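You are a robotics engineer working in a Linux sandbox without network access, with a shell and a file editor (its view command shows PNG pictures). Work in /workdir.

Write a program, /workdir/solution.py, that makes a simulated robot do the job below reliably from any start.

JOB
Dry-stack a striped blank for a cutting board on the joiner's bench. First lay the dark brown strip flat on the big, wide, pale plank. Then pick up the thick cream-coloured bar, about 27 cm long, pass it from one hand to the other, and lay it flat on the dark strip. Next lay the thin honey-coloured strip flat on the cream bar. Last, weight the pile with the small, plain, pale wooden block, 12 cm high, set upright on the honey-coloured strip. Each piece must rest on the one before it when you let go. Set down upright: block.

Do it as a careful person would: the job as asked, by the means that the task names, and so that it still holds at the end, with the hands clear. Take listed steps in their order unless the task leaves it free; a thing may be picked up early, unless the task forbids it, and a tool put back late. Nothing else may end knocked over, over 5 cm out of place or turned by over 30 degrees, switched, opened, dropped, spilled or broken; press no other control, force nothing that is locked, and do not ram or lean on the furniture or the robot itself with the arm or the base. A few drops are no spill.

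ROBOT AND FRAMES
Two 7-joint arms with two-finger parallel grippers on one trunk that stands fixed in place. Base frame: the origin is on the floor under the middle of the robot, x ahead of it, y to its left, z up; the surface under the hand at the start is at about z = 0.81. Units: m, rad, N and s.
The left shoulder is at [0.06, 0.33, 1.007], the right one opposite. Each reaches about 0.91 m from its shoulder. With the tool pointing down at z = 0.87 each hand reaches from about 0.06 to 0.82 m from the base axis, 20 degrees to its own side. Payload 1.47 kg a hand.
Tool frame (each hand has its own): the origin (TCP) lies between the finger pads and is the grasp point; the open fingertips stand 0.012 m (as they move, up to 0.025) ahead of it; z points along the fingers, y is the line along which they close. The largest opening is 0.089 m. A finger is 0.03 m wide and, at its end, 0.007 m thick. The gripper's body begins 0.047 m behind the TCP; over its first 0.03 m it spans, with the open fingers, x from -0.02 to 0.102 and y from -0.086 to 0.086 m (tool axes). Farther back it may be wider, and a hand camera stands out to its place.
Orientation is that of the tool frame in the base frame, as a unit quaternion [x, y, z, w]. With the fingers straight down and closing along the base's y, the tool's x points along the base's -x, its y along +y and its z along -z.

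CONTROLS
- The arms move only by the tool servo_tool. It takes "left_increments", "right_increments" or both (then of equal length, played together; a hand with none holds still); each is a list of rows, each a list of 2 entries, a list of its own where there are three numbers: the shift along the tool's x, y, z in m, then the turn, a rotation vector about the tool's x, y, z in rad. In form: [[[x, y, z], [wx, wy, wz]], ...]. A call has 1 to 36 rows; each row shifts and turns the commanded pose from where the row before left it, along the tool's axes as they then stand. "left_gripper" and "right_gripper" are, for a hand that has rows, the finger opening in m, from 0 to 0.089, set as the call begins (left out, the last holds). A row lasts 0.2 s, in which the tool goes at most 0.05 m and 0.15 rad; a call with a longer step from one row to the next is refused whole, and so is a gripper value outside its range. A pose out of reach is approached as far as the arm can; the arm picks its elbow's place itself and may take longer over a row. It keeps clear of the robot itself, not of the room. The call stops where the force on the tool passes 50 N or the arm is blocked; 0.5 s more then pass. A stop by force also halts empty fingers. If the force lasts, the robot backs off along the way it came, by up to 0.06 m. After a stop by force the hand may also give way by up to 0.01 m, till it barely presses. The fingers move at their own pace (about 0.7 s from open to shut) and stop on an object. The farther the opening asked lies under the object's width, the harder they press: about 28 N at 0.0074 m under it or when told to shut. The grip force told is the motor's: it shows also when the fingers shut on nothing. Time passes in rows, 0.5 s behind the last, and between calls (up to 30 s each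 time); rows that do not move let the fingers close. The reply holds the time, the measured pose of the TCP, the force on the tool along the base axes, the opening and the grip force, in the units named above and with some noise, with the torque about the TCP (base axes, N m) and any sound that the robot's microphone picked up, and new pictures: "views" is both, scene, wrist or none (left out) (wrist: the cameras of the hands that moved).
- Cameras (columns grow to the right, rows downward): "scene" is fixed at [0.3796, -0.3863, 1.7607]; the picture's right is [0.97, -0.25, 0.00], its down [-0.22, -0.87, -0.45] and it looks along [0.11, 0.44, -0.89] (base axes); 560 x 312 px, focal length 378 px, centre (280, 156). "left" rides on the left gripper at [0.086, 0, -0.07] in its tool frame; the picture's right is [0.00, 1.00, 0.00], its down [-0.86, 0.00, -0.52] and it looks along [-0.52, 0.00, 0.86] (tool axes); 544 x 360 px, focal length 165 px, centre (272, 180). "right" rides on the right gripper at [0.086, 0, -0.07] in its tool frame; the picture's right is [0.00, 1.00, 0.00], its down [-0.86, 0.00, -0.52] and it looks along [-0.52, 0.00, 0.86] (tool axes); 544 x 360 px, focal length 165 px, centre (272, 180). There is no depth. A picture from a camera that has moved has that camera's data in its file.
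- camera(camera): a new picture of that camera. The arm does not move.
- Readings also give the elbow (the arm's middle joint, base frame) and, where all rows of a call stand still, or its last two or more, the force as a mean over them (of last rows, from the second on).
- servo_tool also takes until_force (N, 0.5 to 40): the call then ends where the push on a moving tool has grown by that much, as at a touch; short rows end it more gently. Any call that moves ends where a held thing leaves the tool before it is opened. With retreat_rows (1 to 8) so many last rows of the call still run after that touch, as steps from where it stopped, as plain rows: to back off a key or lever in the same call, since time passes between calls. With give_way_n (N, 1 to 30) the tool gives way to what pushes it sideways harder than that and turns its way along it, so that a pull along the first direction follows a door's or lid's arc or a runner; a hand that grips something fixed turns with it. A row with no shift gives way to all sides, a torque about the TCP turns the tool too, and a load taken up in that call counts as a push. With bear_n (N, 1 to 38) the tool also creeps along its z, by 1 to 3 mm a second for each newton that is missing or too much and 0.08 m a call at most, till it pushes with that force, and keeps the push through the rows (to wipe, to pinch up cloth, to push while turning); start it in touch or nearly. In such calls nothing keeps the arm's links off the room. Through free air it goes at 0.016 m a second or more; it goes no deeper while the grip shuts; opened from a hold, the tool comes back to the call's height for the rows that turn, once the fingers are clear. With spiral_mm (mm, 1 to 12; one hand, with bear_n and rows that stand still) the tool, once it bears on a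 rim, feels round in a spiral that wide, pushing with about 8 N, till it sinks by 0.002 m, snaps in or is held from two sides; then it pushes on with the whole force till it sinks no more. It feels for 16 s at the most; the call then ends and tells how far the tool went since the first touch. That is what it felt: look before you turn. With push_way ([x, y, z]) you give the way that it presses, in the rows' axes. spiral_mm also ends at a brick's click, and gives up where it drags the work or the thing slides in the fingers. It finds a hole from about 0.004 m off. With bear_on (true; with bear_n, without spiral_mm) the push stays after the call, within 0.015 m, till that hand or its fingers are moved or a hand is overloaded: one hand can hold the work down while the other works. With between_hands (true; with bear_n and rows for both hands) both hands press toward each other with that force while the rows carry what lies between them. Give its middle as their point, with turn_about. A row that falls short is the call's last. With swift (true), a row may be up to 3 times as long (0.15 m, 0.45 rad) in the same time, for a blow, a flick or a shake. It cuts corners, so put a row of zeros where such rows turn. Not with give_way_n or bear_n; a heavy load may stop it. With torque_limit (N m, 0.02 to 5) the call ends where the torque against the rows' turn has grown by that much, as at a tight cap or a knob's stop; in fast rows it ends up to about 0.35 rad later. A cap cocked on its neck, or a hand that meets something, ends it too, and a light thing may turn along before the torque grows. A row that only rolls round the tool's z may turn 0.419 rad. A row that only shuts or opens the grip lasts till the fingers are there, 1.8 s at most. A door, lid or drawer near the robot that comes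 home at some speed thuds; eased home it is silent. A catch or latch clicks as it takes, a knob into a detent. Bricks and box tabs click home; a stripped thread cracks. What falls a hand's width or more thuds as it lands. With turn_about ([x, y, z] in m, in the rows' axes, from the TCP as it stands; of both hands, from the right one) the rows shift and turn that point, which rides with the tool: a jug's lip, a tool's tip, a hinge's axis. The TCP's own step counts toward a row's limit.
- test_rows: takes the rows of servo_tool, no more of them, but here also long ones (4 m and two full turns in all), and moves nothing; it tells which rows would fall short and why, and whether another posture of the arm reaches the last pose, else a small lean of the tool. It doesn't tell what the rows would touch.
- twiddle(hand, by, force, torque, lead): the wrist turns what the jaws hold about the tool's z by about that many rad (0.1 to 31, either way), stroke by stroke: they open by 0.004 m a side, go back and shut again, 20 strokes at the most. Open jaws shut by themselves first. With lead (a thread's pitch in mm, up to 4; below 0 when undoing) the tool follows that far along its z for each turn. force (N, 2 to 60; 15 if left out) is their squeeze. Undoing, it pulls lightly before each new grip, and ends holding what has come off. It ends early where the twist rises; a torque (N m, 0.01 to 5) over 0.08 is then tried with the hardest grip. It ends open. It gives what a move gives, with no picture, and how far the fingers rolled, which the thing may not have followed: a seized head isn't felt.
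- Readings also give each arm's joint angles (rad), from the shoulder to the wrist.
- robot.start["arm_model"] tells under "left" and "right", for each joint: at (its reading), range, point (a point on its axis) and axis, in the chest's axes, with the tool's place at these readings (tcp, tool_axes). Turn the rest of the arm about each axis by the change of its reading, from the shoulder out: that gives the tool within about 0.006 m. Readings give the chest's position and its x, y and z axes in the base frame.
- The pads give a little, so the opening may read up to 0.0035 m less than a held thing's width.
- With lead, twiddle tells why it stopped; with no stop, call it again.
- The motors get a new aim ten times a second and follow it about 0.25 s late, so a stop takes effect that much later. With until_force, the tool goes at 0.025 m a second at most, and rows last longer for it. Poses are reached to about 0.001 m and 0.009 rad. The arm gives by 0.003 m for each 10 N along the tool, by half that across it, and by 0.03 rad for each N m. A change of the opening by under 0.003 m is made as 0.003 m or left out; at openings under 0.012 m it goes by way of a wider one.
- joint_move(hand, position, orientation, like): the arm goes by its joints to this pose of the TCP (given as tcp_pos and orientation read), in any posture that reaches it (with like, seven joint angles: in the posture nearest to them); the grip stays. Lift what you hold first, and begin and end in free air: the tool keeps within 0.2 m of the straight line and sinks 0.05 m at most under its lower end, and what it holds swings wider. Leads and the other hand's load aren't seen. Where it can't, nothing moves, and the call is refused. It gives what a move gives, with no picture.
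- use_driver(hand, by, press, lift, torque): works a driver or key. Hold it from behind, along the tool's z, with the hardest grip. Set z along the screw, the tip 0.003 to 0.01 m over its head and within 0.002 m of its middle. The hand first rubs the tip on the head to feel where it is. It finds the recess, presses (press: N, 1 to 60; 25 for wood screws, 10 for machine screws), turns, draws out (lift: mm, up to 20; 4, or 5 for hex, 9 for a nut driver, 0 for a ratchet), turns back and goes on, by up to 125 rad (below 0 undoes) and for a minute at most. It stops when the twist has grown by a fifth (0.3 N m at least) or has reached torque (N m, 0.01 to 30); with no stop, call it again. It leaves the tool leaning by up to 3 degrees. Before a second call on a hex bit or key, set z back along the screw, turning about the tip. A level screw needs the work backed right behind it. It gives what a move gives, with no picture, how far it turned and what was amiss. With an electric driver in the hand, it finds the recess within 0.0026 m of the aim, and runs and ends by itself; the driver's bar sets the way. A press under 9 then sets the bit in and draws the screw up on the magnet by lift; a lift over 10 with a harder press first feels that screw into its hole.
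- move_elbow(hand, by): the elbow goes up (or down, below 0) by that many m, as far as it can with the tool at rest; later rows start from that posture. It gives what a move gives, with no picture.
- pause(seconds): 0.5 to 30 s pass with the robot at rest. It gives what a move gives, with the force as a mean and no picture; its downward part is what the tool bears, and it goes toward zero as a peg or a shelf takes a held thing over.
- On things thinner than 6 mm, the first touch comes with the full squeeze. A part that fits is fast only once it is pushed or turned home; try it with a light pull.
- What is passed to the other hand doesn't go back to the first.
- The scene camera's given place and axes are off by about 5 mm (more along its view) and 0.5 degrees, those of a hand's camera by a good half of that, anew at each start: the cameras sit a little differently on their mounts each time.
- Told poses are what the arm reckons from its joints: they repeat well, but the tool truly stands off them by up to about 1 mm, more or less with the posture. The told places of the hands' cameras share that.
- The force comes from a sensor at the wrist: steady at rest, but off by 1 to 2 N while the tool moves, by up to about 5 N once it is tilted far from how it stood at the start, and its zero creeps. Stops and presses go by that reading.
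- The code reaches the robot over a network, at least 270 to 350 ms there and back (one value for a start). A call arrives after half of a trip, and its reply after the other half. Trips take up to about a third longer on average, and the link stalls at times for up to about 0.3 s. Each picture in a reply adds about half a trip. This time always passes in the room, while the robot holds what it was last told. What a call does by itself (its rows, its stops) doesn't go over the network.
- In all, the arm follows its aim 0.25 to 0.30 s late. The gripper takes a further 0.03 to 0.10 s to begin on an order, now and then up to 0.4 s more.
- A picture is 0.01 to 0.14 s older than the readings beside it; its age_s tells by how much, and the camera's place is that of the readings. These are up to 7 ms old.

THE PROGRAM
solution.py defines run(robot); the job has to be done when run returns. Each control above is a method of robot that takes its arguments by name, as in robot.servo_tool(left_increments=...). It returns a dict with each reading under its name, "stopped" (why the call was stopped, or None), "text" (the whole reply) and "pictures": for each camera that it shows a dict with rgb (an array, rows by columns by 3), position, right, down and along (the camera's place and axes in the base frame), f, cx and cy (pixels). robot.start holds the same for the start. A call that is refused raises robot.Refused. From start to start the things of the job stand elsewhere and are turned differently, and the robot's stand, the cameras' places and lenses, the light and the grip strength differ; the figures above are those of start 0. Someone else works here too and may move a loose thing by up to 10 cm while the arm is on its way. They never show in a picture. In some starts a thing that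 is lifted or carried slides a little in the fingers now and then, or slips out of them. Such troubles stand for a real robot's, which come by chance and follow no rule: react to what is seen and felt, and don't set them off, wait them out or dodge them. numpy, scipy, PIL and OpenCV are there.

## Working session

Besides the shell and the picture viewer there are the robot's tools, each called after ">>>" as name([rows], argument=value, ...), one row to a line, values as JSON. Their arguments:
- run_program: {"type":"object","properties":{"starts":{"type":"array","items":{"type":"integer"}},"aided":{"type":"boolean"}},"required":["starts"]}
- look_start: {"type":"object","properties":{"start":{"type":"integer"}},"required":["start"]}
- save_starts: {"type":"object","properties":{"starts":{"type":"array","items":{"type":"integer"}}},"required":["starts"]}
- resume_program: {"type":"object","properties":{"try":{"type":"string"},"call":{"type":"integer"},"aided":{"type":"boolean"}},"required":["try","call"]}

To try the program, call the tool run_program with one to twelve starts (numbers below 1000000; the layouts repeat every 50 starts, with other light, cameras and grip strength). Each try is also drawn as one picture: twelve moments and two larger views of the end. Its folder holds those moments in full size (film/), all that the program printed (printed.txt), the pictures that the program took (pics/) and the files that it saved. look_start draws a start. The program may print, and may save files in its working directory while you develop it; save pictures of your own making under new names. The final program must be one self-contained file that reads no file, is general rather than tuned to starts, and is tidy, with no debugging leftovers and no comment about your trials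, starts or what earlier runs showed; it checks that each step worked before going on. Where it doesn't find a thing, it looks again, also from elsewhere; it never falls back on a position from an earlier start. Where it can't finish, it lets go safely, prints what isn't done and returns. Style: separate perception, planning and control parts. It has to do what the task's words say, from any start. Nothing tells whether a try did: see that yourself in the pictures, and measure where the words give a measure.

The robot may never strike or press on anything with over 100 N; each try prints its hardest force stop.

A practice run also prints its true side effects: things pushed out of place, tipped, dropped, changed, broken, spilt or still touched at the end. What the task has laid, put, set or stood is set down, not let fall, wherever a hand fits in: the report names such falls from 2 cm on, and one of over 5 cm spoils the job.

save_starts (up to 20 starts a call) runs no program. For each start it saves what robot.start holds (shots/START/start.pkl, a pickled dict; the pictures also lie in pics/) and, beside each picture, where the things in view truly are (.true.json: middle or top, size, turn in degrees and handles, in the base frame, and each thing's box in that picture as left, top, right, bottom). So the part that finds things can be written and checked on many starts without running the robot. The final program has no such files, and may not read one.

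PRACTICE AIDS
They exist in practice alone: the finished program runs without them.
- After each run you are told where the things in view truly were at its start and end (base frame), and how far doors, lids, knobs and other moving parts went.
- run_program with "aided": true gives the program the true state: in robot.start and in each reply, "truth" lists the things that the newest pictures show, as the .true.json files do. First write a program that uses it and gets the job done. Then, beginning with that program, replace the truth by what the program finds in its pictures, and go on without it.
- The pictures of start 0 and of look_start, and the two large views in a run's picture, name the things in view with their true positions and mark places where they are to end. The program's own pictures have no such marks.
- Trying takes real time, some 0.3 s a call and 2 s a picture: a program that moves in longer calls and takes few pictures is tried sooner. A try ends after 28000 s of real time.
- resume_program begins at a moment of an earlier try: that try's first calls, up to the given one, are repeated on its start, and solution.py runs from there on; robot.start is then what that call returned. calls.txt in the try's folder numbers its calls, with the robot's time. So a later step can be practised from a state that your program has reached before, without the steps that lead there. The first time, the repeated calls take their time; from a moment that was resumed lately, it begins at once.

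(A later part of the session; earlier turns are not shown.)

```bash
cd /workdir && cat src/00_head.py src/10_geometry.py src/20_perception.py
```

```text
"""Dry-stack a cutting-board blank: dark strip, cream bar, honey strip, block.

The file has five parts:
  geometry    poses, boxes and the shape of the arms
  perception  finds the pieces and the clutter in the pictures of the hand cameras
  planning    chooses grasps and paths by simulating the arms
  control     drives the robot
  job         the steps in their order, each checked before the next
"""
from contextlib import suppress
from copy import copy
from dataclasses import dataclass, replace
from functools import cache
from itertools import product

import cv2
import numpy as np
from scipy import fft, ndimage, optimize
from scipy.spatial.transform import Rotation

HANDS = ("left", "right")
SIDE = {"left": 1.0, "right": -1.0}
OTHER = {"left": "right", "right": "left"}
UP = np.array([0.0, 0.0, 1.0])
WIDE_OPEN = 0.089

BENCH_Z = 0.81
BENCH_AREA = ((0.14, 1.00), (-0.62, 0.80))      # x and y range that is searched and mapped
NEAREST_BENCH_FRONT = 0.24                      # x of the bench's front edge, till it has been measured
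BENCH_DEPTH = 0.61                              # from the front edge to the wall
RACK_SETBACK, RACK_Z = 0.335, 1.16              # the timber rack overhangs all beyond this, above this height


@dataclass(frozen=True)
class Piece:
    """A wooden cuboid. `tint` is its colour against the plank's: log brightness, redness, saturation."""
    name: str
    size: tuple
    tint: tuple
    tint_spread: tuple


PLANK = Piece("plank", (0.66, 0.20, 0.020), (0.0, 0.0, 0.0), (0.45, 0.04, 0.03))
WALNUT = Piece("dark strip", (0.28, 0.05, 0.014), (-0.75, 0.149, 0.015), (0.45, 0.05, 0.06))
BAR = Piece("cream bar", (0.27, 0.06, 0.022), (0.0, 0.0, 0.0), (0.55, 0.04, 0.03))
OAK = Piece("honey strip", (0.24, 0.05, 0.014), (-0.37, -0.06, 0.127), (0.55, 0.05, 0.04))
BLOCK = Piece("block", (0.07, 0.04, 0.120), (-0.20, 0.052, 0.025), (0.90, 0.05, 0.04))
PILE = (PLANK, WALNUT, BAR, OAK, BLOCK)         # from the bottom up; the last size of each ends vertical


class Trouble(Exception):
    """A step went wrong in a way that a fresh look and another try may mend."""


# ======================================================================================
# Geometry. Poses are 4 x 4 matrices; most functions also take stacks of them.
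# ======================================================================================

def pose_of(position=(0.0, 0.0, 0.0), rotation=np.eye(3)):
    position, rotation = np.asarray(position, float), np.asarray(rotation, float)
    pose = np.zeros(np.broadcast_shapes(position.shape[:-1], rotation.shape[:-2]) + (4, 4))
    pose[..., :3, :3], pose[..., :3, 3], pose[..., 3, 3] = rotation, position, 1.0
    return pose


def transposed(matrix):
    return np.swapaxes(matrix, -1, -2)


def inverse(pose):
    rotation = transposed(pose[..., :3, :3])
    return pose_of(-(rotation @ pose[..., :3, 3:])[..., 0], rotation)


def transform(pose, points):
    return points @ transposed(pose[..., :3, :3]) + pose[..., None, :3, 3]


def turn(vector):
    """Rotation matrices of rotation vectors."""
    vector = np.asarray(vector, float)
    return Rotation.from_rotvec(vector.reshape(-1, 3)).as_matrix().reshape(vector.shape[:-1] + (3, 3))


def turn_vector(rotation):
    """Rotation vectors of rotation matrices."""
    return Rotation.from_matrix(rotation.reshape(-1, 3, 3)).as_rotvec().reshape(rotation.shape[:-1])


def yaw_turn(angle):
    return turn(np.multiply.outer(angle, UP))


def shifted(pose, shift):
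    return pose_of(pose[..., :3, 3] + shift, pose[..., :3, :3])


def twisted(pose, twist):
    """The pose shifted and turned about its own origin, both in the base frame's axes."""
    return pose_of(pose[:3, 3] + twist[..., :3], turn(twist[..., 3:]) @ pose[:3, :3])


def unit(vectors):
    return vectors / np.maximum(np.linalg.norm(vectors, axis=-1, keepdims=True), 1e-9)


def swing_between(first, last):
    """Rotation vectors of the shortest turns that take unit vectors onto others."""
    normal = np.cross(first, last)
    angle = np.arctan2(np.linalg.norm(normal, axis=-1), np.sum(first * last, axis=-1))
    return unit(normal) * angle[..., None]


def backed(pose, distance):
    """A tool pose drawn back along its fingers."""
    return shifted(pose, -np.asarray(distance) * pose[..., :3, 2])


def tool_rotation(heading, lean, spin):
    """Fingers leaning from straight down towards `heading`; spin 0 has the camera under them (degrees)."""
    heading, lean, spin = np.radians([heading, lean, spin])
    return yaw_turn(heading) @ turn([0.0, np.pi - lean, 0.0]) @ yaw_turn(-spin)


@dataclass(frozen=True, eq=False)
class Box:
    """A piece at a pose."""
    piece: Piece
    pose: np.ndarray

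    @property
    def centre(self):
        return self.pose[:3, 3]

    @property
    def axes(self):
        return self.pose[:3, :3]

    @property
    def half(self):
        return np.array(self.piece.size) / 2

    @property
    def vertical(self):
        """Index of the axis that is nearest to the vertical."""
        return int(np.argmax(np.abs(self.axes[2])))

    @property
    def long_way(self):
        """The longer of the two level axes."""
        return self.axes[:, np.argmax(self.half * (np.arange(3) != self.vertical))]

    @property
    def tilt(self):
        """Angle from the attitude that the piece has in the pile."""
        return np.arccos(min(1.0, abs(self.axes[2, 2])))

    @property
    def bottom(self):
        return self.centre[2] - np.abs(self.axes[2]) @ self.half

    @property
    def top(self):
        return self.centre[2] + np.abs(self.axes[2]) @ self.half

    @property
    def level_axes(self):
        """The axes as they would stand with the box lying evenly on its lowest face."""
        upward = self.axes[:, self.vertical] * np.sign(self.axes[2, self.vertical])
        return turn(swing_between(upward, UP)) @ self.axes

    @property
    def corners(self):
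        return transform(self.pose, self.half * list(product((-1, 1), repeat=3)))

    def at(self, pose):
        return replace(self, pose=pose)

    def named_like(self, other):
        """The same box, with its axes given the senses that are nearest to another's."""
        senses = np.array([(1, 1, 1), (1, -1, -1), (-1, 1, -1), (-1, -1, 1)])
        return self.at(pose_of(self.centre, self.axes * senses[np.argmax(senses @ np.diag(self.axes.T @ other.axes))]))

    def distance(self, points):
        """Signed distance of points from the surface."""
        beyond = np.abs(np.tensordot(self.axes, points - self.centre, (0, -1))).T - self.half
        x, y, z = beyond.T
        outside = np.sqrt(np.maximum(x, 0.0) ** 2 + np.maximum(y, 0.0) ** 2 + np.maximum(z, 0.0) ** 2)
        return outside + np.minimum(np.maximum(np.maximum(x, y), z), 0.0)

    def hides(self, eye, points):
        """Whether the box lies between `eye` and each point."""
        origin, way = (eye - self.centre) @ self.axes, (points - eye) @ self.axes
        way = np.where(np.abs(way) < 1e-9, 1e-9, way)
        near, far = (-self.half - origin) / way, (self.half - origin) / way
        enters, leaves = np.minimum(near, far).max(axis=-1), np.maximum(near, far).min(axis=-1)
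        return (enters < leaves) & (leaves > 0.0) & (enters < 0.99)

    def edge_points(self, spacing, margin=0.0):
        """Points on the twelve edges in the box's frame, and the index of the axis each edge follows."""
        points, follows = [], []
        for axis in range(3):
            reach = self.half[axis] - margin
            steps = np.linspace(-reach, reach, max(2, int(2 * reach / spacing) + 1))
            for signs in product((-1, 1), repeat=2):
                edge = np.tile(np.insert(signs, axis, 0) * self.half, (len(steps), 1))
                edge[:, axis] = steps
                points.append(edge)
                follows += [axis] * len(steps)
        return np.concatenate(points), np.array(follows)


def gap_between(first, second):
    """How far a box has moved: the mean way from each of its corners to the nearest of the other's."""
    return np.linalg.norm(first.corners[:, None] - second.corners, axis=2).min(axis=1).mean()


def finger_advance(opening):
    """How far the linkage has carried the fingers forward from where they stand when wide open."""
    sideways = 0.0355 - (WIDE_OPEN - np.asarray(opening)) / 2
    return np.sqrt(0.055 ** 2 - sideways ** 2) - 0.042


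def fingertip_depth(opening):
    return 0.012 + finger_advance(opening)


@cache
def hand_spheres(opening):
    """The hand as rows of x, y, z, radius in the tool frame."""
    gap, ahead = opening / 2, finger_advance(opening)
    blades = [(edge * (0.015 - radius), gap + radius, z + ahead, radius) for edge in (-1, 0, 1)
              for z, radius in ((0.0084, 0.0036), (-0.001, 0.0062), (-0.016, 0.008))]
    links = [(0.0, gap + 0.014, ahead - 0.036, 0.015), (0.0, gap + 0.027, ahead - 0.052, 0.016),
             (0.0, 0.045, -0.078, 0.026), (0.0, 0.018, -0.070, 0.023), (0.0, 0.025, -0.110, 0.036)]
    middle = [(0.086, 0.0, -0.072, 0.024), (0.055, 0.0, -0.110, 0.020), (0.0, 0.0, -0.145, 0.041),
              (-0.048, 0.0, -0.120, 0.027), (-0.048, 0.0, -0.160, 0.027), (0.0, 0.0, -0.195, 0.043),
              (0.0, 0.0, -0.257, 0.050)]
    mirror = np.array([1, -1, 1, 1])
    return np.concatenate([blades, blades * mirror, links, links * mirror, middle])


class Arm:
    """Kinematics and bulk of one arm, for whole stacks of joint vectors."""

    # Link, then x, y, z from the shoulder with all joints of the left arm at zero, then radius.
    BULK = np.array([
        (2, 0.052, 0.000, 0.293, 0.060), (3, 0.052, -0.050, 0.293, 0.052), (3, -0.025, -0.020, 0.340, 0.057),
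        (3, -0.025, 0.000, 0.410, 0.050), (3, -0.025, 0.000, 0.470, 0.048), (4, -0.025, 0.025, 0.510, 0.045),
        (4, -0.025, 0.055, 0.555, 0.038), (4, -0.025, 0.060, 0.595, 0.038), (4, -0.025, 0.050, 0.635, 0.044),
        (5, -0.025, -0.020, 0.635, 0.048), (5, -0.065, -0.010, 0.650, 0.050)])

    def __init__(self, hand, start):
        model = start["arm_model"][hand]
        chest = pose_of(start["chest position"], np.transpose(start["chest axes"]))
        self.points = transform(chest, np.array(model["point"], float))
        self.axes = unit(np.array(model["axis"], float) @ chest[:3, :3].T)
        self.tool = chest @ pose_of(model["tcp"], Rotation.from_matrix(np.transpose(model["tool_axes"])).as_matrix())
        self.at, self.limits = np.array(model["at"]), np.array(model["range"])
        self.shoulder = self.points[0]
        self.bulk_links = self.BULK[:, 0].astype(int)
        at_zero = self.shoulder + self.BULK[:, 1:4] * (1.0, SIDE[hand], 1.0)
        self.bulk = transform(inverse(self.links(np.zeros(7))[self.bulk_links]), at_zero[:, None])
        self.column = [(*self.shoulder[:2], self.shoulder[2] + z, 0.075) for z in (-0.18, -0.09, 0.0)]

    def links(self, joints):
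        """How each link has moved from where the model has it."""
        turns = turn((joints - self.at)[..., None] * self.axes)
        links = pose_of(self.points - (turns @ self.points[..., None])[..., 0], turns)
        for k in range(1, 7):
            links[..., k, :, :] = links[..., k - 1, :, :] @ links[..., k, :, :]
        return links

    def tool_pose(self, joints):
        return self.links(joints)[..., 6, :, :] @ self.tool

    def spheres(self, joints):
        """Rows of x, y, z, radius from the elbow to the wrist."""
        centres = transform(self.links(joints)[..., self.bulk_links, :, :], self.bulk)[..., 0, :]
        return np.concatenate([centres, np.broadcast_to(self.BULK[:, 4:], centres.shape[:-1] + (1,))], axis=-1)

    def strain(self, joints, miss):
        """Cost of standing near a joint's end, stretched out, with the wrist bent backwards, or off the goal."""
        play = np.minimum(joints - self.limits[:, 0], self.limits[:, 1] - joints).min(axis=1)
        return (1.5 * np.maximum(1 - play / 0.25, 0.0) ** 2 + 8 * np.maximum(0.85 - joints[:, 3], 0.0)
                + 1.5 * np.clip(0.4 - joints[:, 5], 0.0, 0.6) + 2000 * np.maximum(miss - 0.002, 0.0))

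    def follow(self, joints, targets):
        """Joints after a small step to the target poses with least joint motion, and the miss in metres."""
        free = np.ones(joints.shape)
        for _ in range(3):
            links = self.links(joints)
            tool = links[:, 6] @ self.tool
            spin = targets[:, :3, :3] @ transposed(tool[:, :3, :3])
            error = np.concatenate([targets[:, :3, 3] - tool[:, :3, 3],
                                    (spin - transposed(spin))[:, (2, 0, 1), (1, 2, 0)] / 2], axis=1)
            axes = (links[..., :3, :3] @ self.axes[..., None])[..., 0]
            levers = tool[:, None, :3, 3] - transform(links, self.points[:, None])[:, :, 0]
            columns = np.concatenate([np.cross(axes, levers), axes], axis=2) * free[..., None]
            step = columns @ np.linalg.solve(transposed(columns) @ columns + 2e-5 * np.eye(6), error[..., None])
            wanted = joints + np.clip(step[..., 0], -0.5, 0.5)
            joints = np.clip(wanted, *self.limits.T)
            free *= joints == wanted
        return joints, np.linalg.norm(error * (1, 1, 1, 0.2, 0.2, 0.2), axis=1)


def placed_spheres(pose, spheres):
    """Rows of x, y, z, radius carried from a pose's frame into the base frame."""
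    centres = transform(pose, spheres[..., :3])
    return np.concatenate([centres, np.broadcast_to(spheres[..., 3:], centres.shape[:-1] + (1,))], axis=-1)


# ======================================================================================
# Perception. Pieces are found by the outline and tint of their top face, then fitted by all
# their edges. The same fit corrects the camera mounts. Clutter comes from stereo.
# ======================================================================================

CHANNEL_WEIGHTS = np.float32([1.0, 2.5, 2.5])
TINT_AXES = np.float32([[1, 0, 0], [0, 1, -1], [0.09, 0.5, 0.5]])              # shade deepens every colour a little
ON_A_SURFACE = np.eye(6)[[0, 1, 5]] * np.array([[0.02], [0.02], [0.2]])       # twists, scaled to their spread
ANYHOW = np.diag([0.02, 0.02, 0.02, 0.2, 0.2, 0.2])
ATTITUDES = turn(np.pi / 2 * np.array([[0, -1, 0], [1, 0, 0], [0, 0, 0]]))    # with the first, second, third size up
WIDE_REACHES = (0.012, 0.010, 0.008, 0.007)                                   # of the first steps of a rough fit
NARROW_REACHES = (0.006, 0.004, 0.003, 0.002, 0.002)
LEANS = 0.5 * np.array([(0, 0), (1, 0), (-1, 0), (0, 1), (0, -1)])            # about a box's two level axes
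PUSH_REACH, FALL_REACH = 0.13, 0.2                                            # how far a piece gets by mishap
MOUNT_SPREAD = np.array([0.003, 0.003, 0.005, 0.006, 0.006, 0.006])


def lookup(image, pixels):
    """Bilinear samples of an image at an array of (column, row)."""
    flat = np.clip(pixels, -10, 1e4).astype(np.float32).reshape(-1, 2)
    padded = np.pad(flat, ((0, 256 - len(flat) % 256), (0, 0))).reshape(-1, 256, 2)
< truncated lines 334-405 >
... np.uint8)
        for box in boxes:
            pixels, depth = self.project(transform(box.pose, box.edge_points(0.02)[0]))
            if (depth > 0.02).any():
                cv2.fillConvexPoly(covered, cv2.convexHull(np.int32(pixels[depth > 0.02])), 1)
        return cv2.dilate(covered, np.ones((11, 11), np.uint8)) > 0

    def likeness(self, piece, pixels):
        """How well the colour at these pixels fits the piece, from 0 to 1."""
        off = lookup(self.tints, pixels) - self.camera.white - np.float32(piece.tint)
        return np.exp(-0.5 * ((off / np.float32(piece.tint_spread)) ** 2).sum(axis=-1))

    def _without_robot(self, tool, opening, other_arm):
        clear = np.zeros(self.colour.shape[:2], np.uint8)
        clear[2:-2, 2:-2] = 1
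        gap, ahead = opening / 2, finger_advance(opening)
        blade = [(gap, 0.012), (gap + 0.007, 0.012), (gap, -0.034), (gap + 0.016, -0.030)]
        link = [(gap, -0.034), (gap + 0.020, -0.026), (gap + 0.040, -0.048), (gap + 0.030, -0.066), (0.012, -0.066)]
        parts = [[(x, side * y, z + ahead) for x in (-0.016, 0.016) for y, z in outline]
                 for side in (-1, 1) for outline in (blade, link)]
        parts.append(list(product((-0.02, 0.02), (-0.045, 0.045), (-0.044, -0.08))))
        for corners in parts:
            pixels = self.project(transform(tool, np.array(corners)))[0]
            cv2.fillConvexPoly(clear, cv2.convexHull(np.round(pixels).astype(np.int32)), 0)
        ways = unit(self.rays()).astype(np.float32)
        for *centre, radius in other_arm:
            towards = centre - self.eye
            clear[ways @ towards.astype(np.float32) > np.sqrt(max(towards @ towards - radius ** 2, 0.0))] = 0
        return cv2.erode(clear, np.ones((9, 9), np.uint8)).astype(np.float32)


def balance_white(views):
    """Take the palest wide patch on the front of the bench, the plank, as each camera's reference colour."""
    x, y = np.meshgrid(np.arange(0.25, 0.62, 0.005), np.arange(-0.2, 0.6, 0.005))
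    points = np.dstack([x, y, np.full(x.shape, BENCH_Z + PLANK.size[2])]).reshape(-1, 3)
    for camera in {view.camera for view in views}:
        colours = np.concatenate([lookup(view.tints, view.project(points[view.shows(points)])[0])
                                  for view in views if view.camera is camera])
        camera.white = np.median(colours[colours[:, 0] > np.percentile(colours[:, 0], 65)], axis=0)


@dataclass
class Outline:
    """Points on those edges of a box that one view shows, with the edges' normals in the picture."""
    local: np.ndarray
    follows: np.ndarray
    normals: np.ndarray

    @classmethod
    def of(cls, box, view, others):
        local, follows = box.edge_points(0.008, margin=0.003)
        eye = (view.eye - box.centre) @ box.axes
        facing = (np.sign(local) * (eye - local) > 0.002) & (np.arange(3) != follows[:, None])
        points = transform(box.pose, local)
        keep = facing.any(axis=1) & view.shows(points, others)
        points, follows = points[keep], follows[keep]
        along = unit(view.project(points + 0.001 * box.axes.T[follows])[0] - view.project(points)[0])
        return cls(local[keep], follows, along[:, ::-1] * (1, -1))

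    def strength(self, view, poses):
        """Edge strength at each point, for one pose of the box or a stack of them."""
        return edge_strength(lookup(view.edges, view.project(transform(poses, self.local))[0]), self.normals)


def edge_misses(box, view, others, reach):
    """Where the pictured edges lie off the box's: points, pixel gradients, misses in pixels, weights."""
    outline = Outline.of(box, view, others)
    points = transform(box.pose, outline.local)
    pixels, depth = view.project(points)
    radius = np.maximum(reach * view.f / depth, 1.5)[:, None]
    offsets = radius * np.linspace(-1.5, 1.5, 25)
    normals = outline.normals[:, None]
    strength = edge_strength(lookup(view.edges, pixels[:, None] + offsets[..., None] * normals), normals)
    peaks = (strength[:, 1:-1] >= strength[:, :-2]) & (strength[:, 1:-1] >= strength[:, 2:])
    merit = np.pad(peaks, ((0, 0), (1, 1))) * strength * np.exp(-(offsets / radius) ** 2)
    best = merit.argmax(axis=1)[:, None]
    around = strength ** 4 * (np.abs(offsets - np.take_along_axis(offsets, best, 1)) < 1.2) + 1e-12
    misses = (around * offsets).sum(axis=1) / around.sum(axis=1)
    slant = ((pixels - view.middle) * outline.normals).sum(axis=1)
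    gradients = np.column_stack([view.f * outline.normals, -slant]) / depth[:, None] @ view.pose[:3, :3].T
    return points, gradients, misses, merit.max(axis=1, initial=0.0) ** 2


def fit_edges(boxes, views, freedom, others=(), reaches=NARROW_REACHES, cameras=()):
    """Move the boxes by the twists in `freedom`, and the mounts of `cameras`, till their edges fit."""
    size = len(freedom)
    shared = len(boxes) * size
    values = np.concatenate([np.zeros(shared), *(camera.mount / MOUNT_SPREAD for camera in cameras)])
    fitted = list(boxes)
    for reach in reaches:
        normal, pull = np.eye(len(values)), -values
        for (k, box), view in product(enumerate(fitted), views):
            around = [*others, *fitted[:k], *fitted[k + 1:]]
            points, gradients, misses, weights = edge_misses(box, view, around, reach)
            rows = np.zeros((len(points), len(values)))
            rows[:, k * size:(k + 1) * size] = np.hstack(
                [gradients, np.cross(points - box.centre, gradients)]) @ freedom.T
            if view.camera in cameras:
                first, axes = shared + 6 * cameras.index(view.camera), view.pose[:3, :3]
                rows[:, first:first + 6] = -np.hstack(
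                    [gradients @ axes, np.cross(points - view.eye, gradients) @ axes]) * MOUNT_SPREAD
            normal += 0.5 * (rows.T * weights) @ rows
            pull = pull + 0.5 * (rows.T * weights) @ misses
        values = values + np.linalg.solve(normal, pull)
        fitted = [box.at(twisted(box.pose, values[k * size:(k + 1) * size] @ freedom)) for k, box in enumerate(boxes)]
        for camera, mount in zip(cameras, values[shared:].reshape(-1, 6)):
            camera.mount = mount * MOUNT_SPREAD
    return fitted


@dataclass(frozen=True)
class Evidence:
    """How well pictures bear out a box: mean edge strength, fit of tint, share of its top rim in view."""
    edges: float
    tint: float
    seen: float

    @property
    def score(self):
        return self.edges * min(1.0, 0.3 + self.tint) * min(1.0, 0.5 + self.seen)

    @property
    def convincing(self):
        return self.score > 0.17

    @property
    def sure(self):
        return self.score > 0.33

    @property
    def certain(self):
        return self.score > 0.42

    def beats(self, other):
        return self.score > 1.2 * other.score


def weigh(box, views, others=()):
    rim, _ = box.edge_points(0.01)
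    rim = rim[rim[:, box.vertical] * np.sign(box.axes[2, box.vertical]) > box.half[box.vertical] * 0.99]
    inside = rim * np.where(np.arange(3) == box.vertical, 1.0, 0.6)
    rim, inside = transform(box.pose, rim), transform(box.pose, inside)
    sums, counts, tints, seen = np.zeros(3), np.zeros(3), [], np.zeros(len(rim), bool)
    for view in views:
        outline = Outline.of(box, view, others)
        sums += np.bincount(outline.follows, outline.strength(view, box.pose), 3)
        counts += np.bincount(outline.follows, minlength=3)
        from_above = unit(view.eye - inside)[:, 2] > 0.1
        tints.append(view.likeness(box.piece, view.project(inside[view.shows(inside, others) & from_above])[0]))
        seen |= view.shows(rim, others)
    tints, shares = np.concatenate(tints), np.sqrt(counts)       # short edges must not be outvoted by long ones
    edges = shares @ (sums / (counts + 1)) / (shares.sum() + 1e-9)
    return Evidence(edges, (tints.sum() + 0.5) / (len(tints) + 1), seen.mean())


def weigh_all(boxes, views):
    return [weigh(box, views, [other for other in boxes if other is not box]) for box in boxes]


def vertical_edges(feet, height, views):
    """For each foot point, how strongly the pictures show an upright edge of this height on it."""
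    total, looks = 0.0, 3.0
    for view in views:
        way = unit(view.project(feet + height * UP)[0] - view.project(feet)[0])
        for share in (0.2, 0.45, 0.7, 0.9):
            points = feet + share * height * UP
            seen = view.shows(points)
            total = total + seen * edge_strength(lookup(view.edges, view.project(points)[0]), way[..., ::-1] * (1, -1))
            looks = looks + seen
    return total / looks


def top_face_candidates(piece, attitude, floor, views, area, others, count):
    """The likeliest boxes for a piece that rests in `attitude` at height `floor` within `area`."""
    step, headings = 0.004, np.radians(np.arange(0.0, 180.0, 3.0))
    length, width, height = np.abs(attitude) @ piece.size
    x, y = np.meshgrid(*(np.arange(low, high, step) for low, high in area))
    points = np.dstack([x, y, np.full(x.shape, floor + height)])
    tensor, tint, looks = np.zeros(x.shape + (3,), np.float32), np.zeros(x.shape, np.float32), 0.0
    for view in views:
        pixels, depth = view.project(points)
        weight = (view.shows(points, others) * np.minimum(1.0, 0.3 / depth)).astype(np.float32)
        tensor += weight[..., None] * edge_tensor(lookup(view.colour, pixels))
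        tint += weight * view.likeness(piece, pixels)
        looks = looks + weight
    tensor, tint, seen = tensor / (looks[..., None] + 0.5), tint / (looks + 1e-6), np.float32(looks > 0)
    foot = np.dstack([x, y, np.full(x.shape, floor + 0.006)])
    for box in others:
        taken = box.distance(foot) < 0
        tint[taken], seen[taken] = -2.0, 1.0

    span = int(np.hypot(length, width) / 2 / step) + 5
    shape = [fft.next_fast_len(max(size + span, 2 * span + 1), real=True) for size in seen.shape]

    def spectrum(image):
        return fft.rfft2(np.float32(image), shape)

    def mean_under(mask, image_spectrum):
        """The mean of an image over the seen part of a symmetric mask, wherever that is laid."""
        kernel = spectrum(mask / mask.sum())
        total, share = (np.roll(fft.irfft2(layer * kernel, shape), (-span, -span), (0, 1))[:len(x), :x.shape[1]]
                        for layer in (image_spectrum, seen_spectrum))
        return total / (share + 0.25)

    seen_spectrum, tint_spectrum, halo = spectrum(seen), spectrum(tint), spectrum(np.maximum(tint, 0.0))
    posts = spectrum(vertical_edges(foot, height, views)) if height > 0.05 else None
    offsets = np.dstack(np.meshgrid(*[np.arange(-span, span + 1) * step] * 2))
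    scores = []
    for heading in headings:
        along, across = np.float32(yaw_turn(heading).T[:2, :2])
        past_end, past_side = np.abs(offsets @ along) - length / 2, np.abs(offsets @ across) - width / 2
        past = np.maximum(past_end, past_side)
        sides, ends = (np.maximum(1 - np.abs(edge) / step, 0) * (past < step) for edge in (past_side, past_end))
        score = (mean_under(sides, spectrum(edge_strength(tensor, across)))
                 + 0.6 * mean_under(ends, spectrum(edge_strength(tensor, along))))
        if posts is None:
            score -= 0.3 * mean_under((past > step) & (past < 4 * step), halo)
        else:
            score += 1.5 * mean_under(sides * ends, posts)
        fill = mean_under(past < -step, tint_spectrum)
        scores.append(score * np.clip(0.3 + 2 * fill, 0.0, 1.0) + 0.6 * fill)
    best, heading = np.max(scores, axis=0), headings[np.argmax(scores, axis=0)]
    peaks = np.flatnonzero(best == ndimage.maximum_filter(best, size=7))
    return [Box(piece, pose_of((x.flat[k], y.flat[k], floor + height / 2), yaw_turn(heading.flat[k]) @ attitude))
            for k in peaks[np.argsort(-best.flat[peaks])[:count]]]


def slide_lengthwise(box, views, others, reach):
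    """The long edges don't fix a strip along its length: put it where its end edges show best."""
    shifts = np.arange(-reach, reach + 1e-4, 0.001)
    poses = shifted(box.pose, shifts[:, None] * box.axes[:, np.argmax(box.half)])
    total = -np.abs(shifts)
    for view in views:
        outline = Outline.of(box, view, others)
        total += outline.strength(view, poses)[:, outline.follows != np.argmax(box.half)].sum(axis=1)
    return box.at(poses[np.argmax(total)])


def refine(box, views, others, freedom=ON_A_SURFACE, slide=0.03):
    box, = fit_edges([box], views, freedom, others, reaches=(0.006, 0.004, 0.003))
    if box.vertical != np.argmax(box.half):
        box = slide_lengthwise(box, views, others, slide)
    return fit_edges([box], views, freedom, others, reaches=(0.003, 0.002, 0.002))[0]


def ranked(boxes, views, others):
    """The boxes, each with its evidence, in the order in which the pictures bear them out."""
    return sorted(((box, weigh(box, views, others)) for box in boxes), key=lambda pair: -pair[1].score)


def best_of(boxes, views, others):
    return ranked(boxes, views, others)[0]


def search(piece, views, others, area=BENCH_AREA, attitude=np.eye(3), floor=BENCH_Z, count=5):
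    """The likeliest boxes for a resting piece, each with its evidence, the best first."""
    boxes = top_face_candidates(piece, attitude, floor, views, area, others, count)
    return ranked([refine(box, views, others) for box in boxes], views, others)


def calibrate(choices, views, cameras, rng):
    """Fit each list of boxes together with the camera mounts, and keep the list and the mounts that fit best.

    Edges that run close together can mislead a fit, so each starts from the mounts learnt so far and from guesses.
    """
    def mount(mounts):
        for camera, value in zip(cameras, mounts):
            camera.mount = value

    def outcome(boxes, mounts):
        mount(mounts)
        boxes = fit_edges(boxes, views, ON_A_SURFACE, reaches=WIDE_REACHES + NARROW_REACHES, cameras=cameras)
        return sum(each.score for each in weigh_all(boxes, views)), boxes, [camera.mount for camera in cameras]

    starts = [[camera.mount for camera in cameras], *(0.5 * MOUNT_SPREAD * rng.normal(size=(2, len(cameras), 6)))]
    _, boxes, mounts = max((outcome(*pair) for pair in product(choices, starts)), key=lambda parts: parts[0])
    mount(mounts)
    return boxes


def find_pieces(views, cameras):
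    """Search the bench for all pieces, the plainest first; each one found sharpens the camera mounts."""
    balance_white(views)
    found, rng = [], np.random.default_rng(0)
    for piece in PILE:
        best, *rest = search(piece, views, found)
        rivals = [box for box, evidence in rest if evidence.score > 0.7 * best[1].score
                  and gap_between(box, best[0]) > 0.03]
        found = calibrate([[*found, box] for box in (best[0], *rivals)], views, cameras, rng)
    found = [refine(box, views, [other for other in found if other is not box]) for box in found]
    return calibrate([found], views, cameras, rng)
```

```bash
cd /workdir && cat src/50_job.py
```

```text
# ======================================================================================
# The job. Each step starts and ends with both hands parked and is checked in fresh pictures.
# ======================================================================================

MAX_SETBACKS = 15
MAX_FUMBLES = 3             # after so many grasps tried, a piece is brought elsewhere first
SQUEEZE = 0.015             # the fingers are asked to shut this far under a piece's width
LAST_LOOK = 0.055           # the hand looks once more from this far before its grasp
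LOST_WEIGHT = 0.8           # the hand bears so many newtons less when something else takes up its piece
TALLEST_CLUTTER = 0.14      # assumed everywhere until the bench has been surveyed

# Poses of the left hand as position, then heading, lean and spin; the right hand's are their mirror images.
SURVEY = [((0.40, 0.27, 1.10), (0, 0, 15)), ((0.47, 0.26, 1.09), (0, 0, 15)), ((0.45, 0.19, 1.07), (0, 0, 15)),
          ((0.50, 0.20, 1.04), (-15, 45, 180)), ((0.55, 0.19, 1.01), (-15, 45, 180)),
          ((0.54, 0.12, 1.01), (-15, 45, 180))]
SURVEY_SHIFTS = np.array([(0.0, 0.0, 0.0), (-0.03, 0.10, 0.0), (-0.03, -0.10, 0.0)])    # on to the next after a miss
LOOKOUTS = [((-0.03, 0.27, 0.24), (0, 0, 0)), ((0.05, 0.22, 0.22), (0, 0, 0))]          # from the pile's foot
PARK = {"left": ((0.36, 0.56, 1.10), (0, 0, 60)), "right": ((0.36, 0.38, 1.10), (0, 0, 50))}


def station(hand, position, angles):
    side = SIDE[hand]
    return pose_of(np.multiply(position, (1, side, 1)), tool_rotation(*np.multiply(angles, (side, 1, side))))


def flush_with(box, support):
    return abs(box.bottom - support.top) < 0.004


def rests_on(box, support):
    """Whether a piece stands as it should, well within the top of its support."""
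    off = np.abs((box.centre - support.centre) @ support.axes)[:2]
    overhang = np.abs((box.corners - support.centre) @ support.axes[:, 1]).max() - support.half[1]
    leeway = (0.2, 0.05) if support.piece is PLANK else (0.05, 0.012)
    return box.tilt < 0.05 and flush_with(box, support) and (off < leeway).all() and overhang < 0.03


class Job:
    def __init__(self, robot):
        self.body = Body(robot)
        self.cameras = {hand: Camera() for hand in HANDS}
        self.front = NEAREST_BENCH_FRONT
        self.clutter = Clutter(BENCH_Z + TALLEST_CLUTTER)
        self.boxes = {}                 # where each piece that is not in a hand is believed to be
        self.held = {}                  # for a hand that holds a piece, that piece and the grasp
        self.laid = [PLANK]
        self.tried = []                 # tool poses of the grasps tried for the piece whose turn it is
        self.misses = 0                 # how often a survey has failed to show a piece for sure
        self.receiver = None            # the hand to which the bar has been passed

    # ---- looking

    def look(self, *hands):
        return [View(self.cameras[hand], self.body.picture(hand), self.body.pose(hand), self.body.opening(hand),
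                     self.body.spheres(OTHER[hand])) for hand in hands]

    def in_hand(self, hand):
        piece, grasp = self.held[hand]
        return Box(piece, self.body.pose(hand) @ inverse(grasp.pose))

    def others(self, piece):
        boxes = [*self.boxes.values(), *(self.in_hand(hand) for hand in self.held)]
        return [box for box in boxes if box.piece is not piece]

    def tour(self, hand, stations, shift):
        """Take a picture from each station that the empty hand gets to with ease, and park."""
        views = []
        for position, angles in stations:
            plan = plan_travel(self.rehearsal(hand), self.room(hand), [station(hand, position + shift, angles)])
            if plan.cost < 8.0:
                self.body.follow(hand, plan.path, FREE_PACE, **{f"{hand}_gripper": WIDE_OPEN})
                views += self.look(hand)
        self.park(hand)
        return views

    def take_stock(self):
        """Survey the bench, and learn anew where everything is and how much of the pile stands."""
        def require(piece, evidence):
            self.misses += not evidence.sure
            wary = not self.boxes and self.misses <= len(SURVEY_SHIFTS)     # a first find has nothing else to back it
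            if not (evidence.sure if wary else evidence.convincing):
                raise Trouble(f"the {piece.name} was not found")

        shift = SURVEY_SHIFTS[self.misses % len(SURVEY_SHIFTS)]
        views = [view for hand in HANDS for view in self.tour(hand, SURVEY, shift)]
        if not self.boxes:
            found = find_pieces(views, list(self.cameras.values()))
            for piece, evidence in zip(PILE, weigh_all(found, views)):
                require(piece, evidence)
            self.front, self.clutter = bench_front(views, found), Clutter.seen_in(views, found)
            self.boxes = {box.piece: box for box in found}
            return
        self.follow_plank(views)
        for piece, below in zip(PILE[::-1], PILE[-2::-1]):
            require(piece, self.sight(piece, views, find_again))
            if piece in self.laid and not rests_on(self.boxes[piece], self.boxes[below]):
                self.laid.pop()
            if below in self.laid and flush_with(self.boxes[piece], self.boxes[below]):
                break                   # the rest is hidden under this piece

    def sight(self, piece, views, find=relocate):
        """Update a resting piece if the pictures show it, and give their evidence."""
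        box, evidence = find(self.boxes[piece], views, self.others(piece))
        if evidence.convincing:
            self.boxes[piece] = box
        return evidence

    def follow_plank(self, views):
        """Update the plank; if it has been pushed, the pile has gone with it."""
        before = self.boxes[PLANK]
        if self.sight(PLANK, views).convincing and gap_between(before, self.boxes[PLANK]) > 0.015:
            push = self.boxes[PLANK].pose @ inverse(before.pose)
            self.boxes.update({piece: Box(piece, push @ self.boxes[piece].pose) for piece in self.laid[1:]})

    def check_pile(self, hand, views, place):
        """Make sure of the top of the pile; where the carrying hand's view is poor, the other hand comes to look."""
        top, helper = self.laid[-1], OTHER[hand]
        box, evidence = nudge(self.boxes[top], views, self.others(top))
        if evidence.sure and gap_between(box, self.boxes[top]) < 0.005:
            return
        views = views + self.tour(helper, LOOKOUTS, np.array([place[0], SIDE[helper] * place[1], BENCH_Z]))
        self.follow_plank(views)
        evidence = self.sight(top, views)
        if evidence.seen > 0.3 and not evidence.convincing:
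            raise Trouble("the pile is not as it was")

    def check_grip(self, hand, views):
        """Make sure that the hand still has its piece, and learn how that lies in the fingers."""
        piece, grasp = self.held[hand]
        if not self.body.holds(hand, grasp.width):
            raise Trouble(f"the {piece.name} left the {hand} hand")
        tool = self.body.pose(hand)
        box = gripped(self.in_hand(hand), tool, views, self.others(piece))
        self.held[hand] = piece, replace(grasp, pose=inverse(box.pose) @ tool)

    # ---- planning

    def rehearsal(self, hand):
        return Rehearsal(self.body.arms[hand], [self.body.joints(hand)], [self.body.pose(hand)], [0.0])

    def room(self, hand, other_arm=True):
        columns = [sphere for arm in self.body.arms.values() for sphere in arm.column]
        boxes = [*self.boxes.values(), *(self.in_hand(holder) for holder in self.held if holder != hand)]
        return Room(self.front, self.clutter, boxes, [*columns, *(self.body.spheres(OTHER[hand]) if other_arm else [])])

    def spots(self, box):
        support = self.boxes[self.laid[-1]]
        shift = 0.0
        if support.piece is PLANK:
            shift = -np.sign(support.axes[1, 0]) * np.clip(support.centre[1] - 0.18, 0.0, 0.12)
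        return spots_on(support, box, shift)

    def choose_grasp(self, box, hands, spots, offer, to_beat):
        """The hand that takes a resting piece best, and its plan; no hand if none does it for less than `to_beat`."""
        chosen, best = None, Plan(to_beat)
        for hand in sorted(hands, key=lambda name: -SIDE[name] * box.centre[1]):
            room = self.room(hand)
            plan = plan_pick(self.rehearsal(hand), hand, room, room.without(box.piece), box, spots, self.tried, offer,
                             to_beat=best.cost)
            if plan.grasp:
                chosen, best = hand, plan
        return chosen, best

    # ---- moving

    def park(self, hand):
        """Draw the hand out to its side, turned as is easiest, and there bring the arm into its home posture."""
        home, axes = station(hand, *PARK[hand]), self.body.pose(hand)[:3, :3]
        hanging = turn(swing_between(axes[:, 2], -UP)) @ axes
        goals = [home, pose_of(home[:3, 3], hanging), pose_of(home[:3, 3], axes)]
        plan = plan_travel(self.rehearsal(hand), self.room(hand), goals)
        if plan.cost >= HOPELESS:
            raise Trouble(f"the {hand} hand has no clear way out")
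        self.body.follow(hand, plan.path, FREE_PACE, **{f"{hand}_gripper": WIDE_OPEN})
        self.body.unwind(hand, home)

    def close_in(self, hand, grasp, box, track):
        """Come down the fingers' way onto a grasp, with a last look on the way, and shut the fingers."""
        stand_off = self.body.pose(hand)
        self.body.set_fingers(hand, grasp.opening)
        try:
            self.body.go(hand, backed(box.pose @ grasp.pose, LAST_LOOK), CLOSE_PACE)
            box = track(self.look(hand))
            self.body.go(hand, backed(box.pose @ grasp.pose, LAST_LOOK - 0.005), CLOSE_PACE)
            if self.body.feel_towards(hand, box.pose @ grasp.pose, 0.004):
                raise Trouble(f"the {hand} hand touched something on its way to the {box.piece.name}")
            self.body.set_fingers(hand, grasp.width - SQUEEZE)
            if not self.body.holds(hand, grasp.width):
                self.body.set_fingers(hand, grasp.opening)
                raise Trouble(f"the {hand} hand missed the {box.piece.name}")
        except Trouble:
            self.body.go(hand, stand_off, CLOSE_PACE)
            raise
        self.held[hand] = box.piece, replace(grasp, pose=inverse(box.pose) @ self.body.pose(hand))

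    def release(self, hand):
        _, grasp = self.held.pop(hand)
        self.body.set_fingers(hand, grasp.opening)
        with suppress(Trouble):         # the way on is planned from wherever the hand gets to
            self.body.go(hand, backed(self.body.pose(hand), grasp.stand_off), CLOSE_PACE)

    def approach(self, hand, plan, piece, **options):
        """Follow a plan's path to a resting piece, and make sure that it still lies there."""
        self.body.follow(hand, plan.path, FREE_PACE, **options)
        box, evidence = relocate(self.boxes[piece], self.look(hand), self.others(piece))
        if not evidence.convincing or gap_between(box, self.boxes[piece]) > 0.015:
            raise Trouble(f"the {piece.name} is not where it was")
        self.boxes[piece] = box

    def take(self, hand, plan, piece):
        """Carry out a planned grasp on a resting piece, and lift it."""
        def track(views):
            box, evidence = nudge(self.boxes[piece], views, self.others(piece))
            if not evidence.convincing:
                raise Trouble(f"the {piece.name} is no longer under the hand")
            return box

        self.tried.append(self.boxes[piece].pose @ plan.grasp.pose)
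        self.approach(hand, plan, piece)
        self.close_in(hand, plan.grasp, self.boxes[piece], track)
        del self.boxes[piece]
        self.body.go(hand, shifted(self.body.pose(hand), LIFT * UP), CLOSE_PACE / 2)
        self.check_grip(hand, self.look(hand))

    def carry(self, hand, spots, offer=False):
        """Bring the held piece beside one of the spots."""
        plan = plan_put(self.rehearsal(hand), hand, self.room(hand), *self.held[hand], spots, offer)
        if plan.cost >= HOPELESS:
            raise Trouble(f"there is no clear way to carry the {self.held[hand][0].name}")
        self.body.follow(hand, plan.path, CARRY_PACE)

    def turn_round(self, box):
        """Lay a toppled piece in the open, turned so that a hand can stand it up. Tells whether that was done."""
        if box.vertical == 2:
            return False
        spots = spots_in_the_open(box, self.room(HANDS[0]).without(box.piece))
        hand, plan = self.choose_grasp(box, HANDS, spots, False, AWKWARD)
        if hand is None:
            return False
        self.take(hand, plan, box.piece)
        self.carry(hand, spots)
        self.let_go()
        return True

    def draw_out(self, box):
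        """Press the fingertips on a low piece and draw it into the open. Tells whether that was done."""
        if box.top > BENCH_Z + 0.08 or box.bottom > self.boxes[PLANK].top + 0.004:
            return False
        shift = roomier_shift(box, self.room(HANDS[0], other_arm=False).without(box.piece))
        hand, plan = min(((hand, plan_drag(self.rehearsal(hand), self.room(hand), box, shift)) for hand in HANDS),
                         key=lambda pair: pair[1].cost)
        if plan.cost > AWKWARD:
            return False
        self.approach(hand, plan, box.piece, **{f"{hand}_gripper": DRAG_OPENING})
        if not self.body.feel_towards(hand, shifted(self.body.pose(hand), -(DRAG_HOVER + 0.008) * UP), 0.002):
            raise Trouble(f"the fingertips missed the {box.piece.name}")
        self.body.rub(hand, shift, DRAG_HOVER)
        self.boxes[box.piece] = box.at(shifted(box.pose, shift))
        self.park(hand)
        return True

    def pick(self, piece, hands, offer=False):
        """Take a piece with the hand that does it best, and give that hand. An awkward piece is moved first."""
        def choose(to_beat):
            return self.choose_grasp(self.boxes[piece], hands, self.spots(self.boxes[piece]), offer, to_beat)

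        hand, plan = choose(AWKWARD)
        if hand is None or len(self.tried) >= MAX_FUMBLES:
            if self.turn_round(self.boxes[piece]) or self.draw_out(self.boxes[piece]):
                self.tried.clear()
                self.take_stock()
                hand = None
        if hand is None:
            hand, plan = choose(HOPELESS)
        if hand is None:
            raise Trouble(f"there is no clear way to take the {piece.name}")
        self.take(hand, plan, piece)
        return hand

    def pass_over(self, giver):
        """Let the other hand take the piece in the air, then take the first hand away."""
        taker, (piece, _) = OTHER[giver], self.held[giver]

        def track(views):
            self.check_grip(giver, views + self.look(giver))
            return self.in_hand(giver)

        box = track(self.look(taker))
        for _ in range(3):
            planned = box
            plan = plan_pick(self.rehearsal(taker), taker, self.room(taker), self.room(taker, False).without(piece),
                             planned, self.spots(planned), self.tried, lift=0.0)
            if not plan.grasp:
                raise Trouble(f"the {taker} hand has no clear way to the {piece.name}")
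            self.tried.append(planned.pose @ plan.grasp.pose)
            self.body.follow(taker, plan.path, FREE_PACE)
            box = track(self.look(taker))
            if gap_between(box, planned) < 0.015:
                self.close_in(taker, plan.grasp, box, track)
                self.receiver = taker
                self.release(giver)
                self.park(giver)
                return taker
        raise Trouble(f"the {piece.name} does not keep still")

    def put(self, hand):
        """Set the held piece down on the pile, by sight and then by touch."""
        piece, _ = self.held[hand]

        def place():
            now = self.in_hand(hand)
            return max(self.spots(now), key=lambda spot: np.trace(spot.target[:3, :3].T @ now.axes)).target

        def aim(height):
            return shifted(place() @ self.held[hand][1].pose, height * UP)

        self.carry(hand, self.spots(self.in_hand(hand)))
        expected = place()[:3, 3]
        views = self.look(*HANDS)
        self.check_grip(hand, views)
        self.check_pile(hand, views, expected)
        too_low = self.in_hand(hand).bottom < self.boxes[self.laid[-1]].top + HOVER
        if too_low or np.linalg.norm(place()[:3, 3] - expected) > 0.02:
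            self.carry(hand, self.spots(self.in_hand(hand)))
        unsupported = self.body.upward_force(hand)
        self.body.go(hand, aim(HOVER), CLOSE_PACE)
        if self.body.upward_force(hand) > unsupported + LOST_WEIGHT:
            raise Trouble(f"the {piece.name} has sunk in the fingers")
        self.check_grip(hand, self.look(hand))
        self.body.go(hand, aim(HOVER), CLOSE_PACE / 2)
        if not self.body.feel_towards(hand, aim(-0.012), 0.0012):
            raise Trouble(f"the {piece.name} met no support")
        self.boxes[piece] = settled(self.in_hand(hand), self.others(piece))
        self.release(hand)

    def lay(self, piece):
        if piece is BAR and self.receiver is None:
            giver = self.pick(piece, HANDS, offer=True)
            self.carry(giver, self.spots(self.in_hand(giver)), offer=True)
            hand = self.pass_over(giver)
        else:
            hand = self.pick(piece, [self.receiver] if piece is BAR else HANDS)
        self.put(hand)
        self.laid.append(piece)
        views = self.look(hand)
        self.park(hand)
        views += self.look(*HANDS)
        self.follow_plank(views)
        if not (self.sight(piece, views).sure and rests_on(self.boxes[piece], self.boxes[self.laid[-2]])):
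            raise Trouble(f"the {piece.name} is not seen to rest as it should")
        self.tried.clear()

    def let_go(self):
        """Whatever went wrong: set down what is still held, and park."""
        for hand, (piece, grasp) in list(self.held.items()):
            still_held = self.body.holds(hand, grasp.width)
            if still_held:
                depth = self.in_hand(hand).bottom - BENCH_Z + 0.005
                self.body.feel_towards(hand, shifted(self.body.pose(hand), -depth * UP), 0.003)
            self.boxes[piece] = settled(self.in_hand(hand), self.others(piece))
            if still_held:
                self.release(hand)
            self.held.pop(hand, None)
        for hand in HANDS:
            self.park(hand)

    def run(self):
        for _ in range(MAX_SETBACKS):
            try:
                self.take_stock()
                while len(self.laid) < len(PILE):
                    piece = PILE[len(self.laid)]
                    print(f"Laying the {piece.name}.")
                    self.lay(piece)
                print("The blank is stacked and weighted.")
                return
            except Trouble as trouble:
                print(f"Setback: {trouble}.")
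            try:
                self.let_go()
            except Trouble as trouble:
                print(f"Setback while letting go: {trouble}.")
        print("Not done:", ", ".join(piece.name for piece in PILE[len(self.laid):]) or "the last check")


def run(robot):
    Job(robot).run()
```

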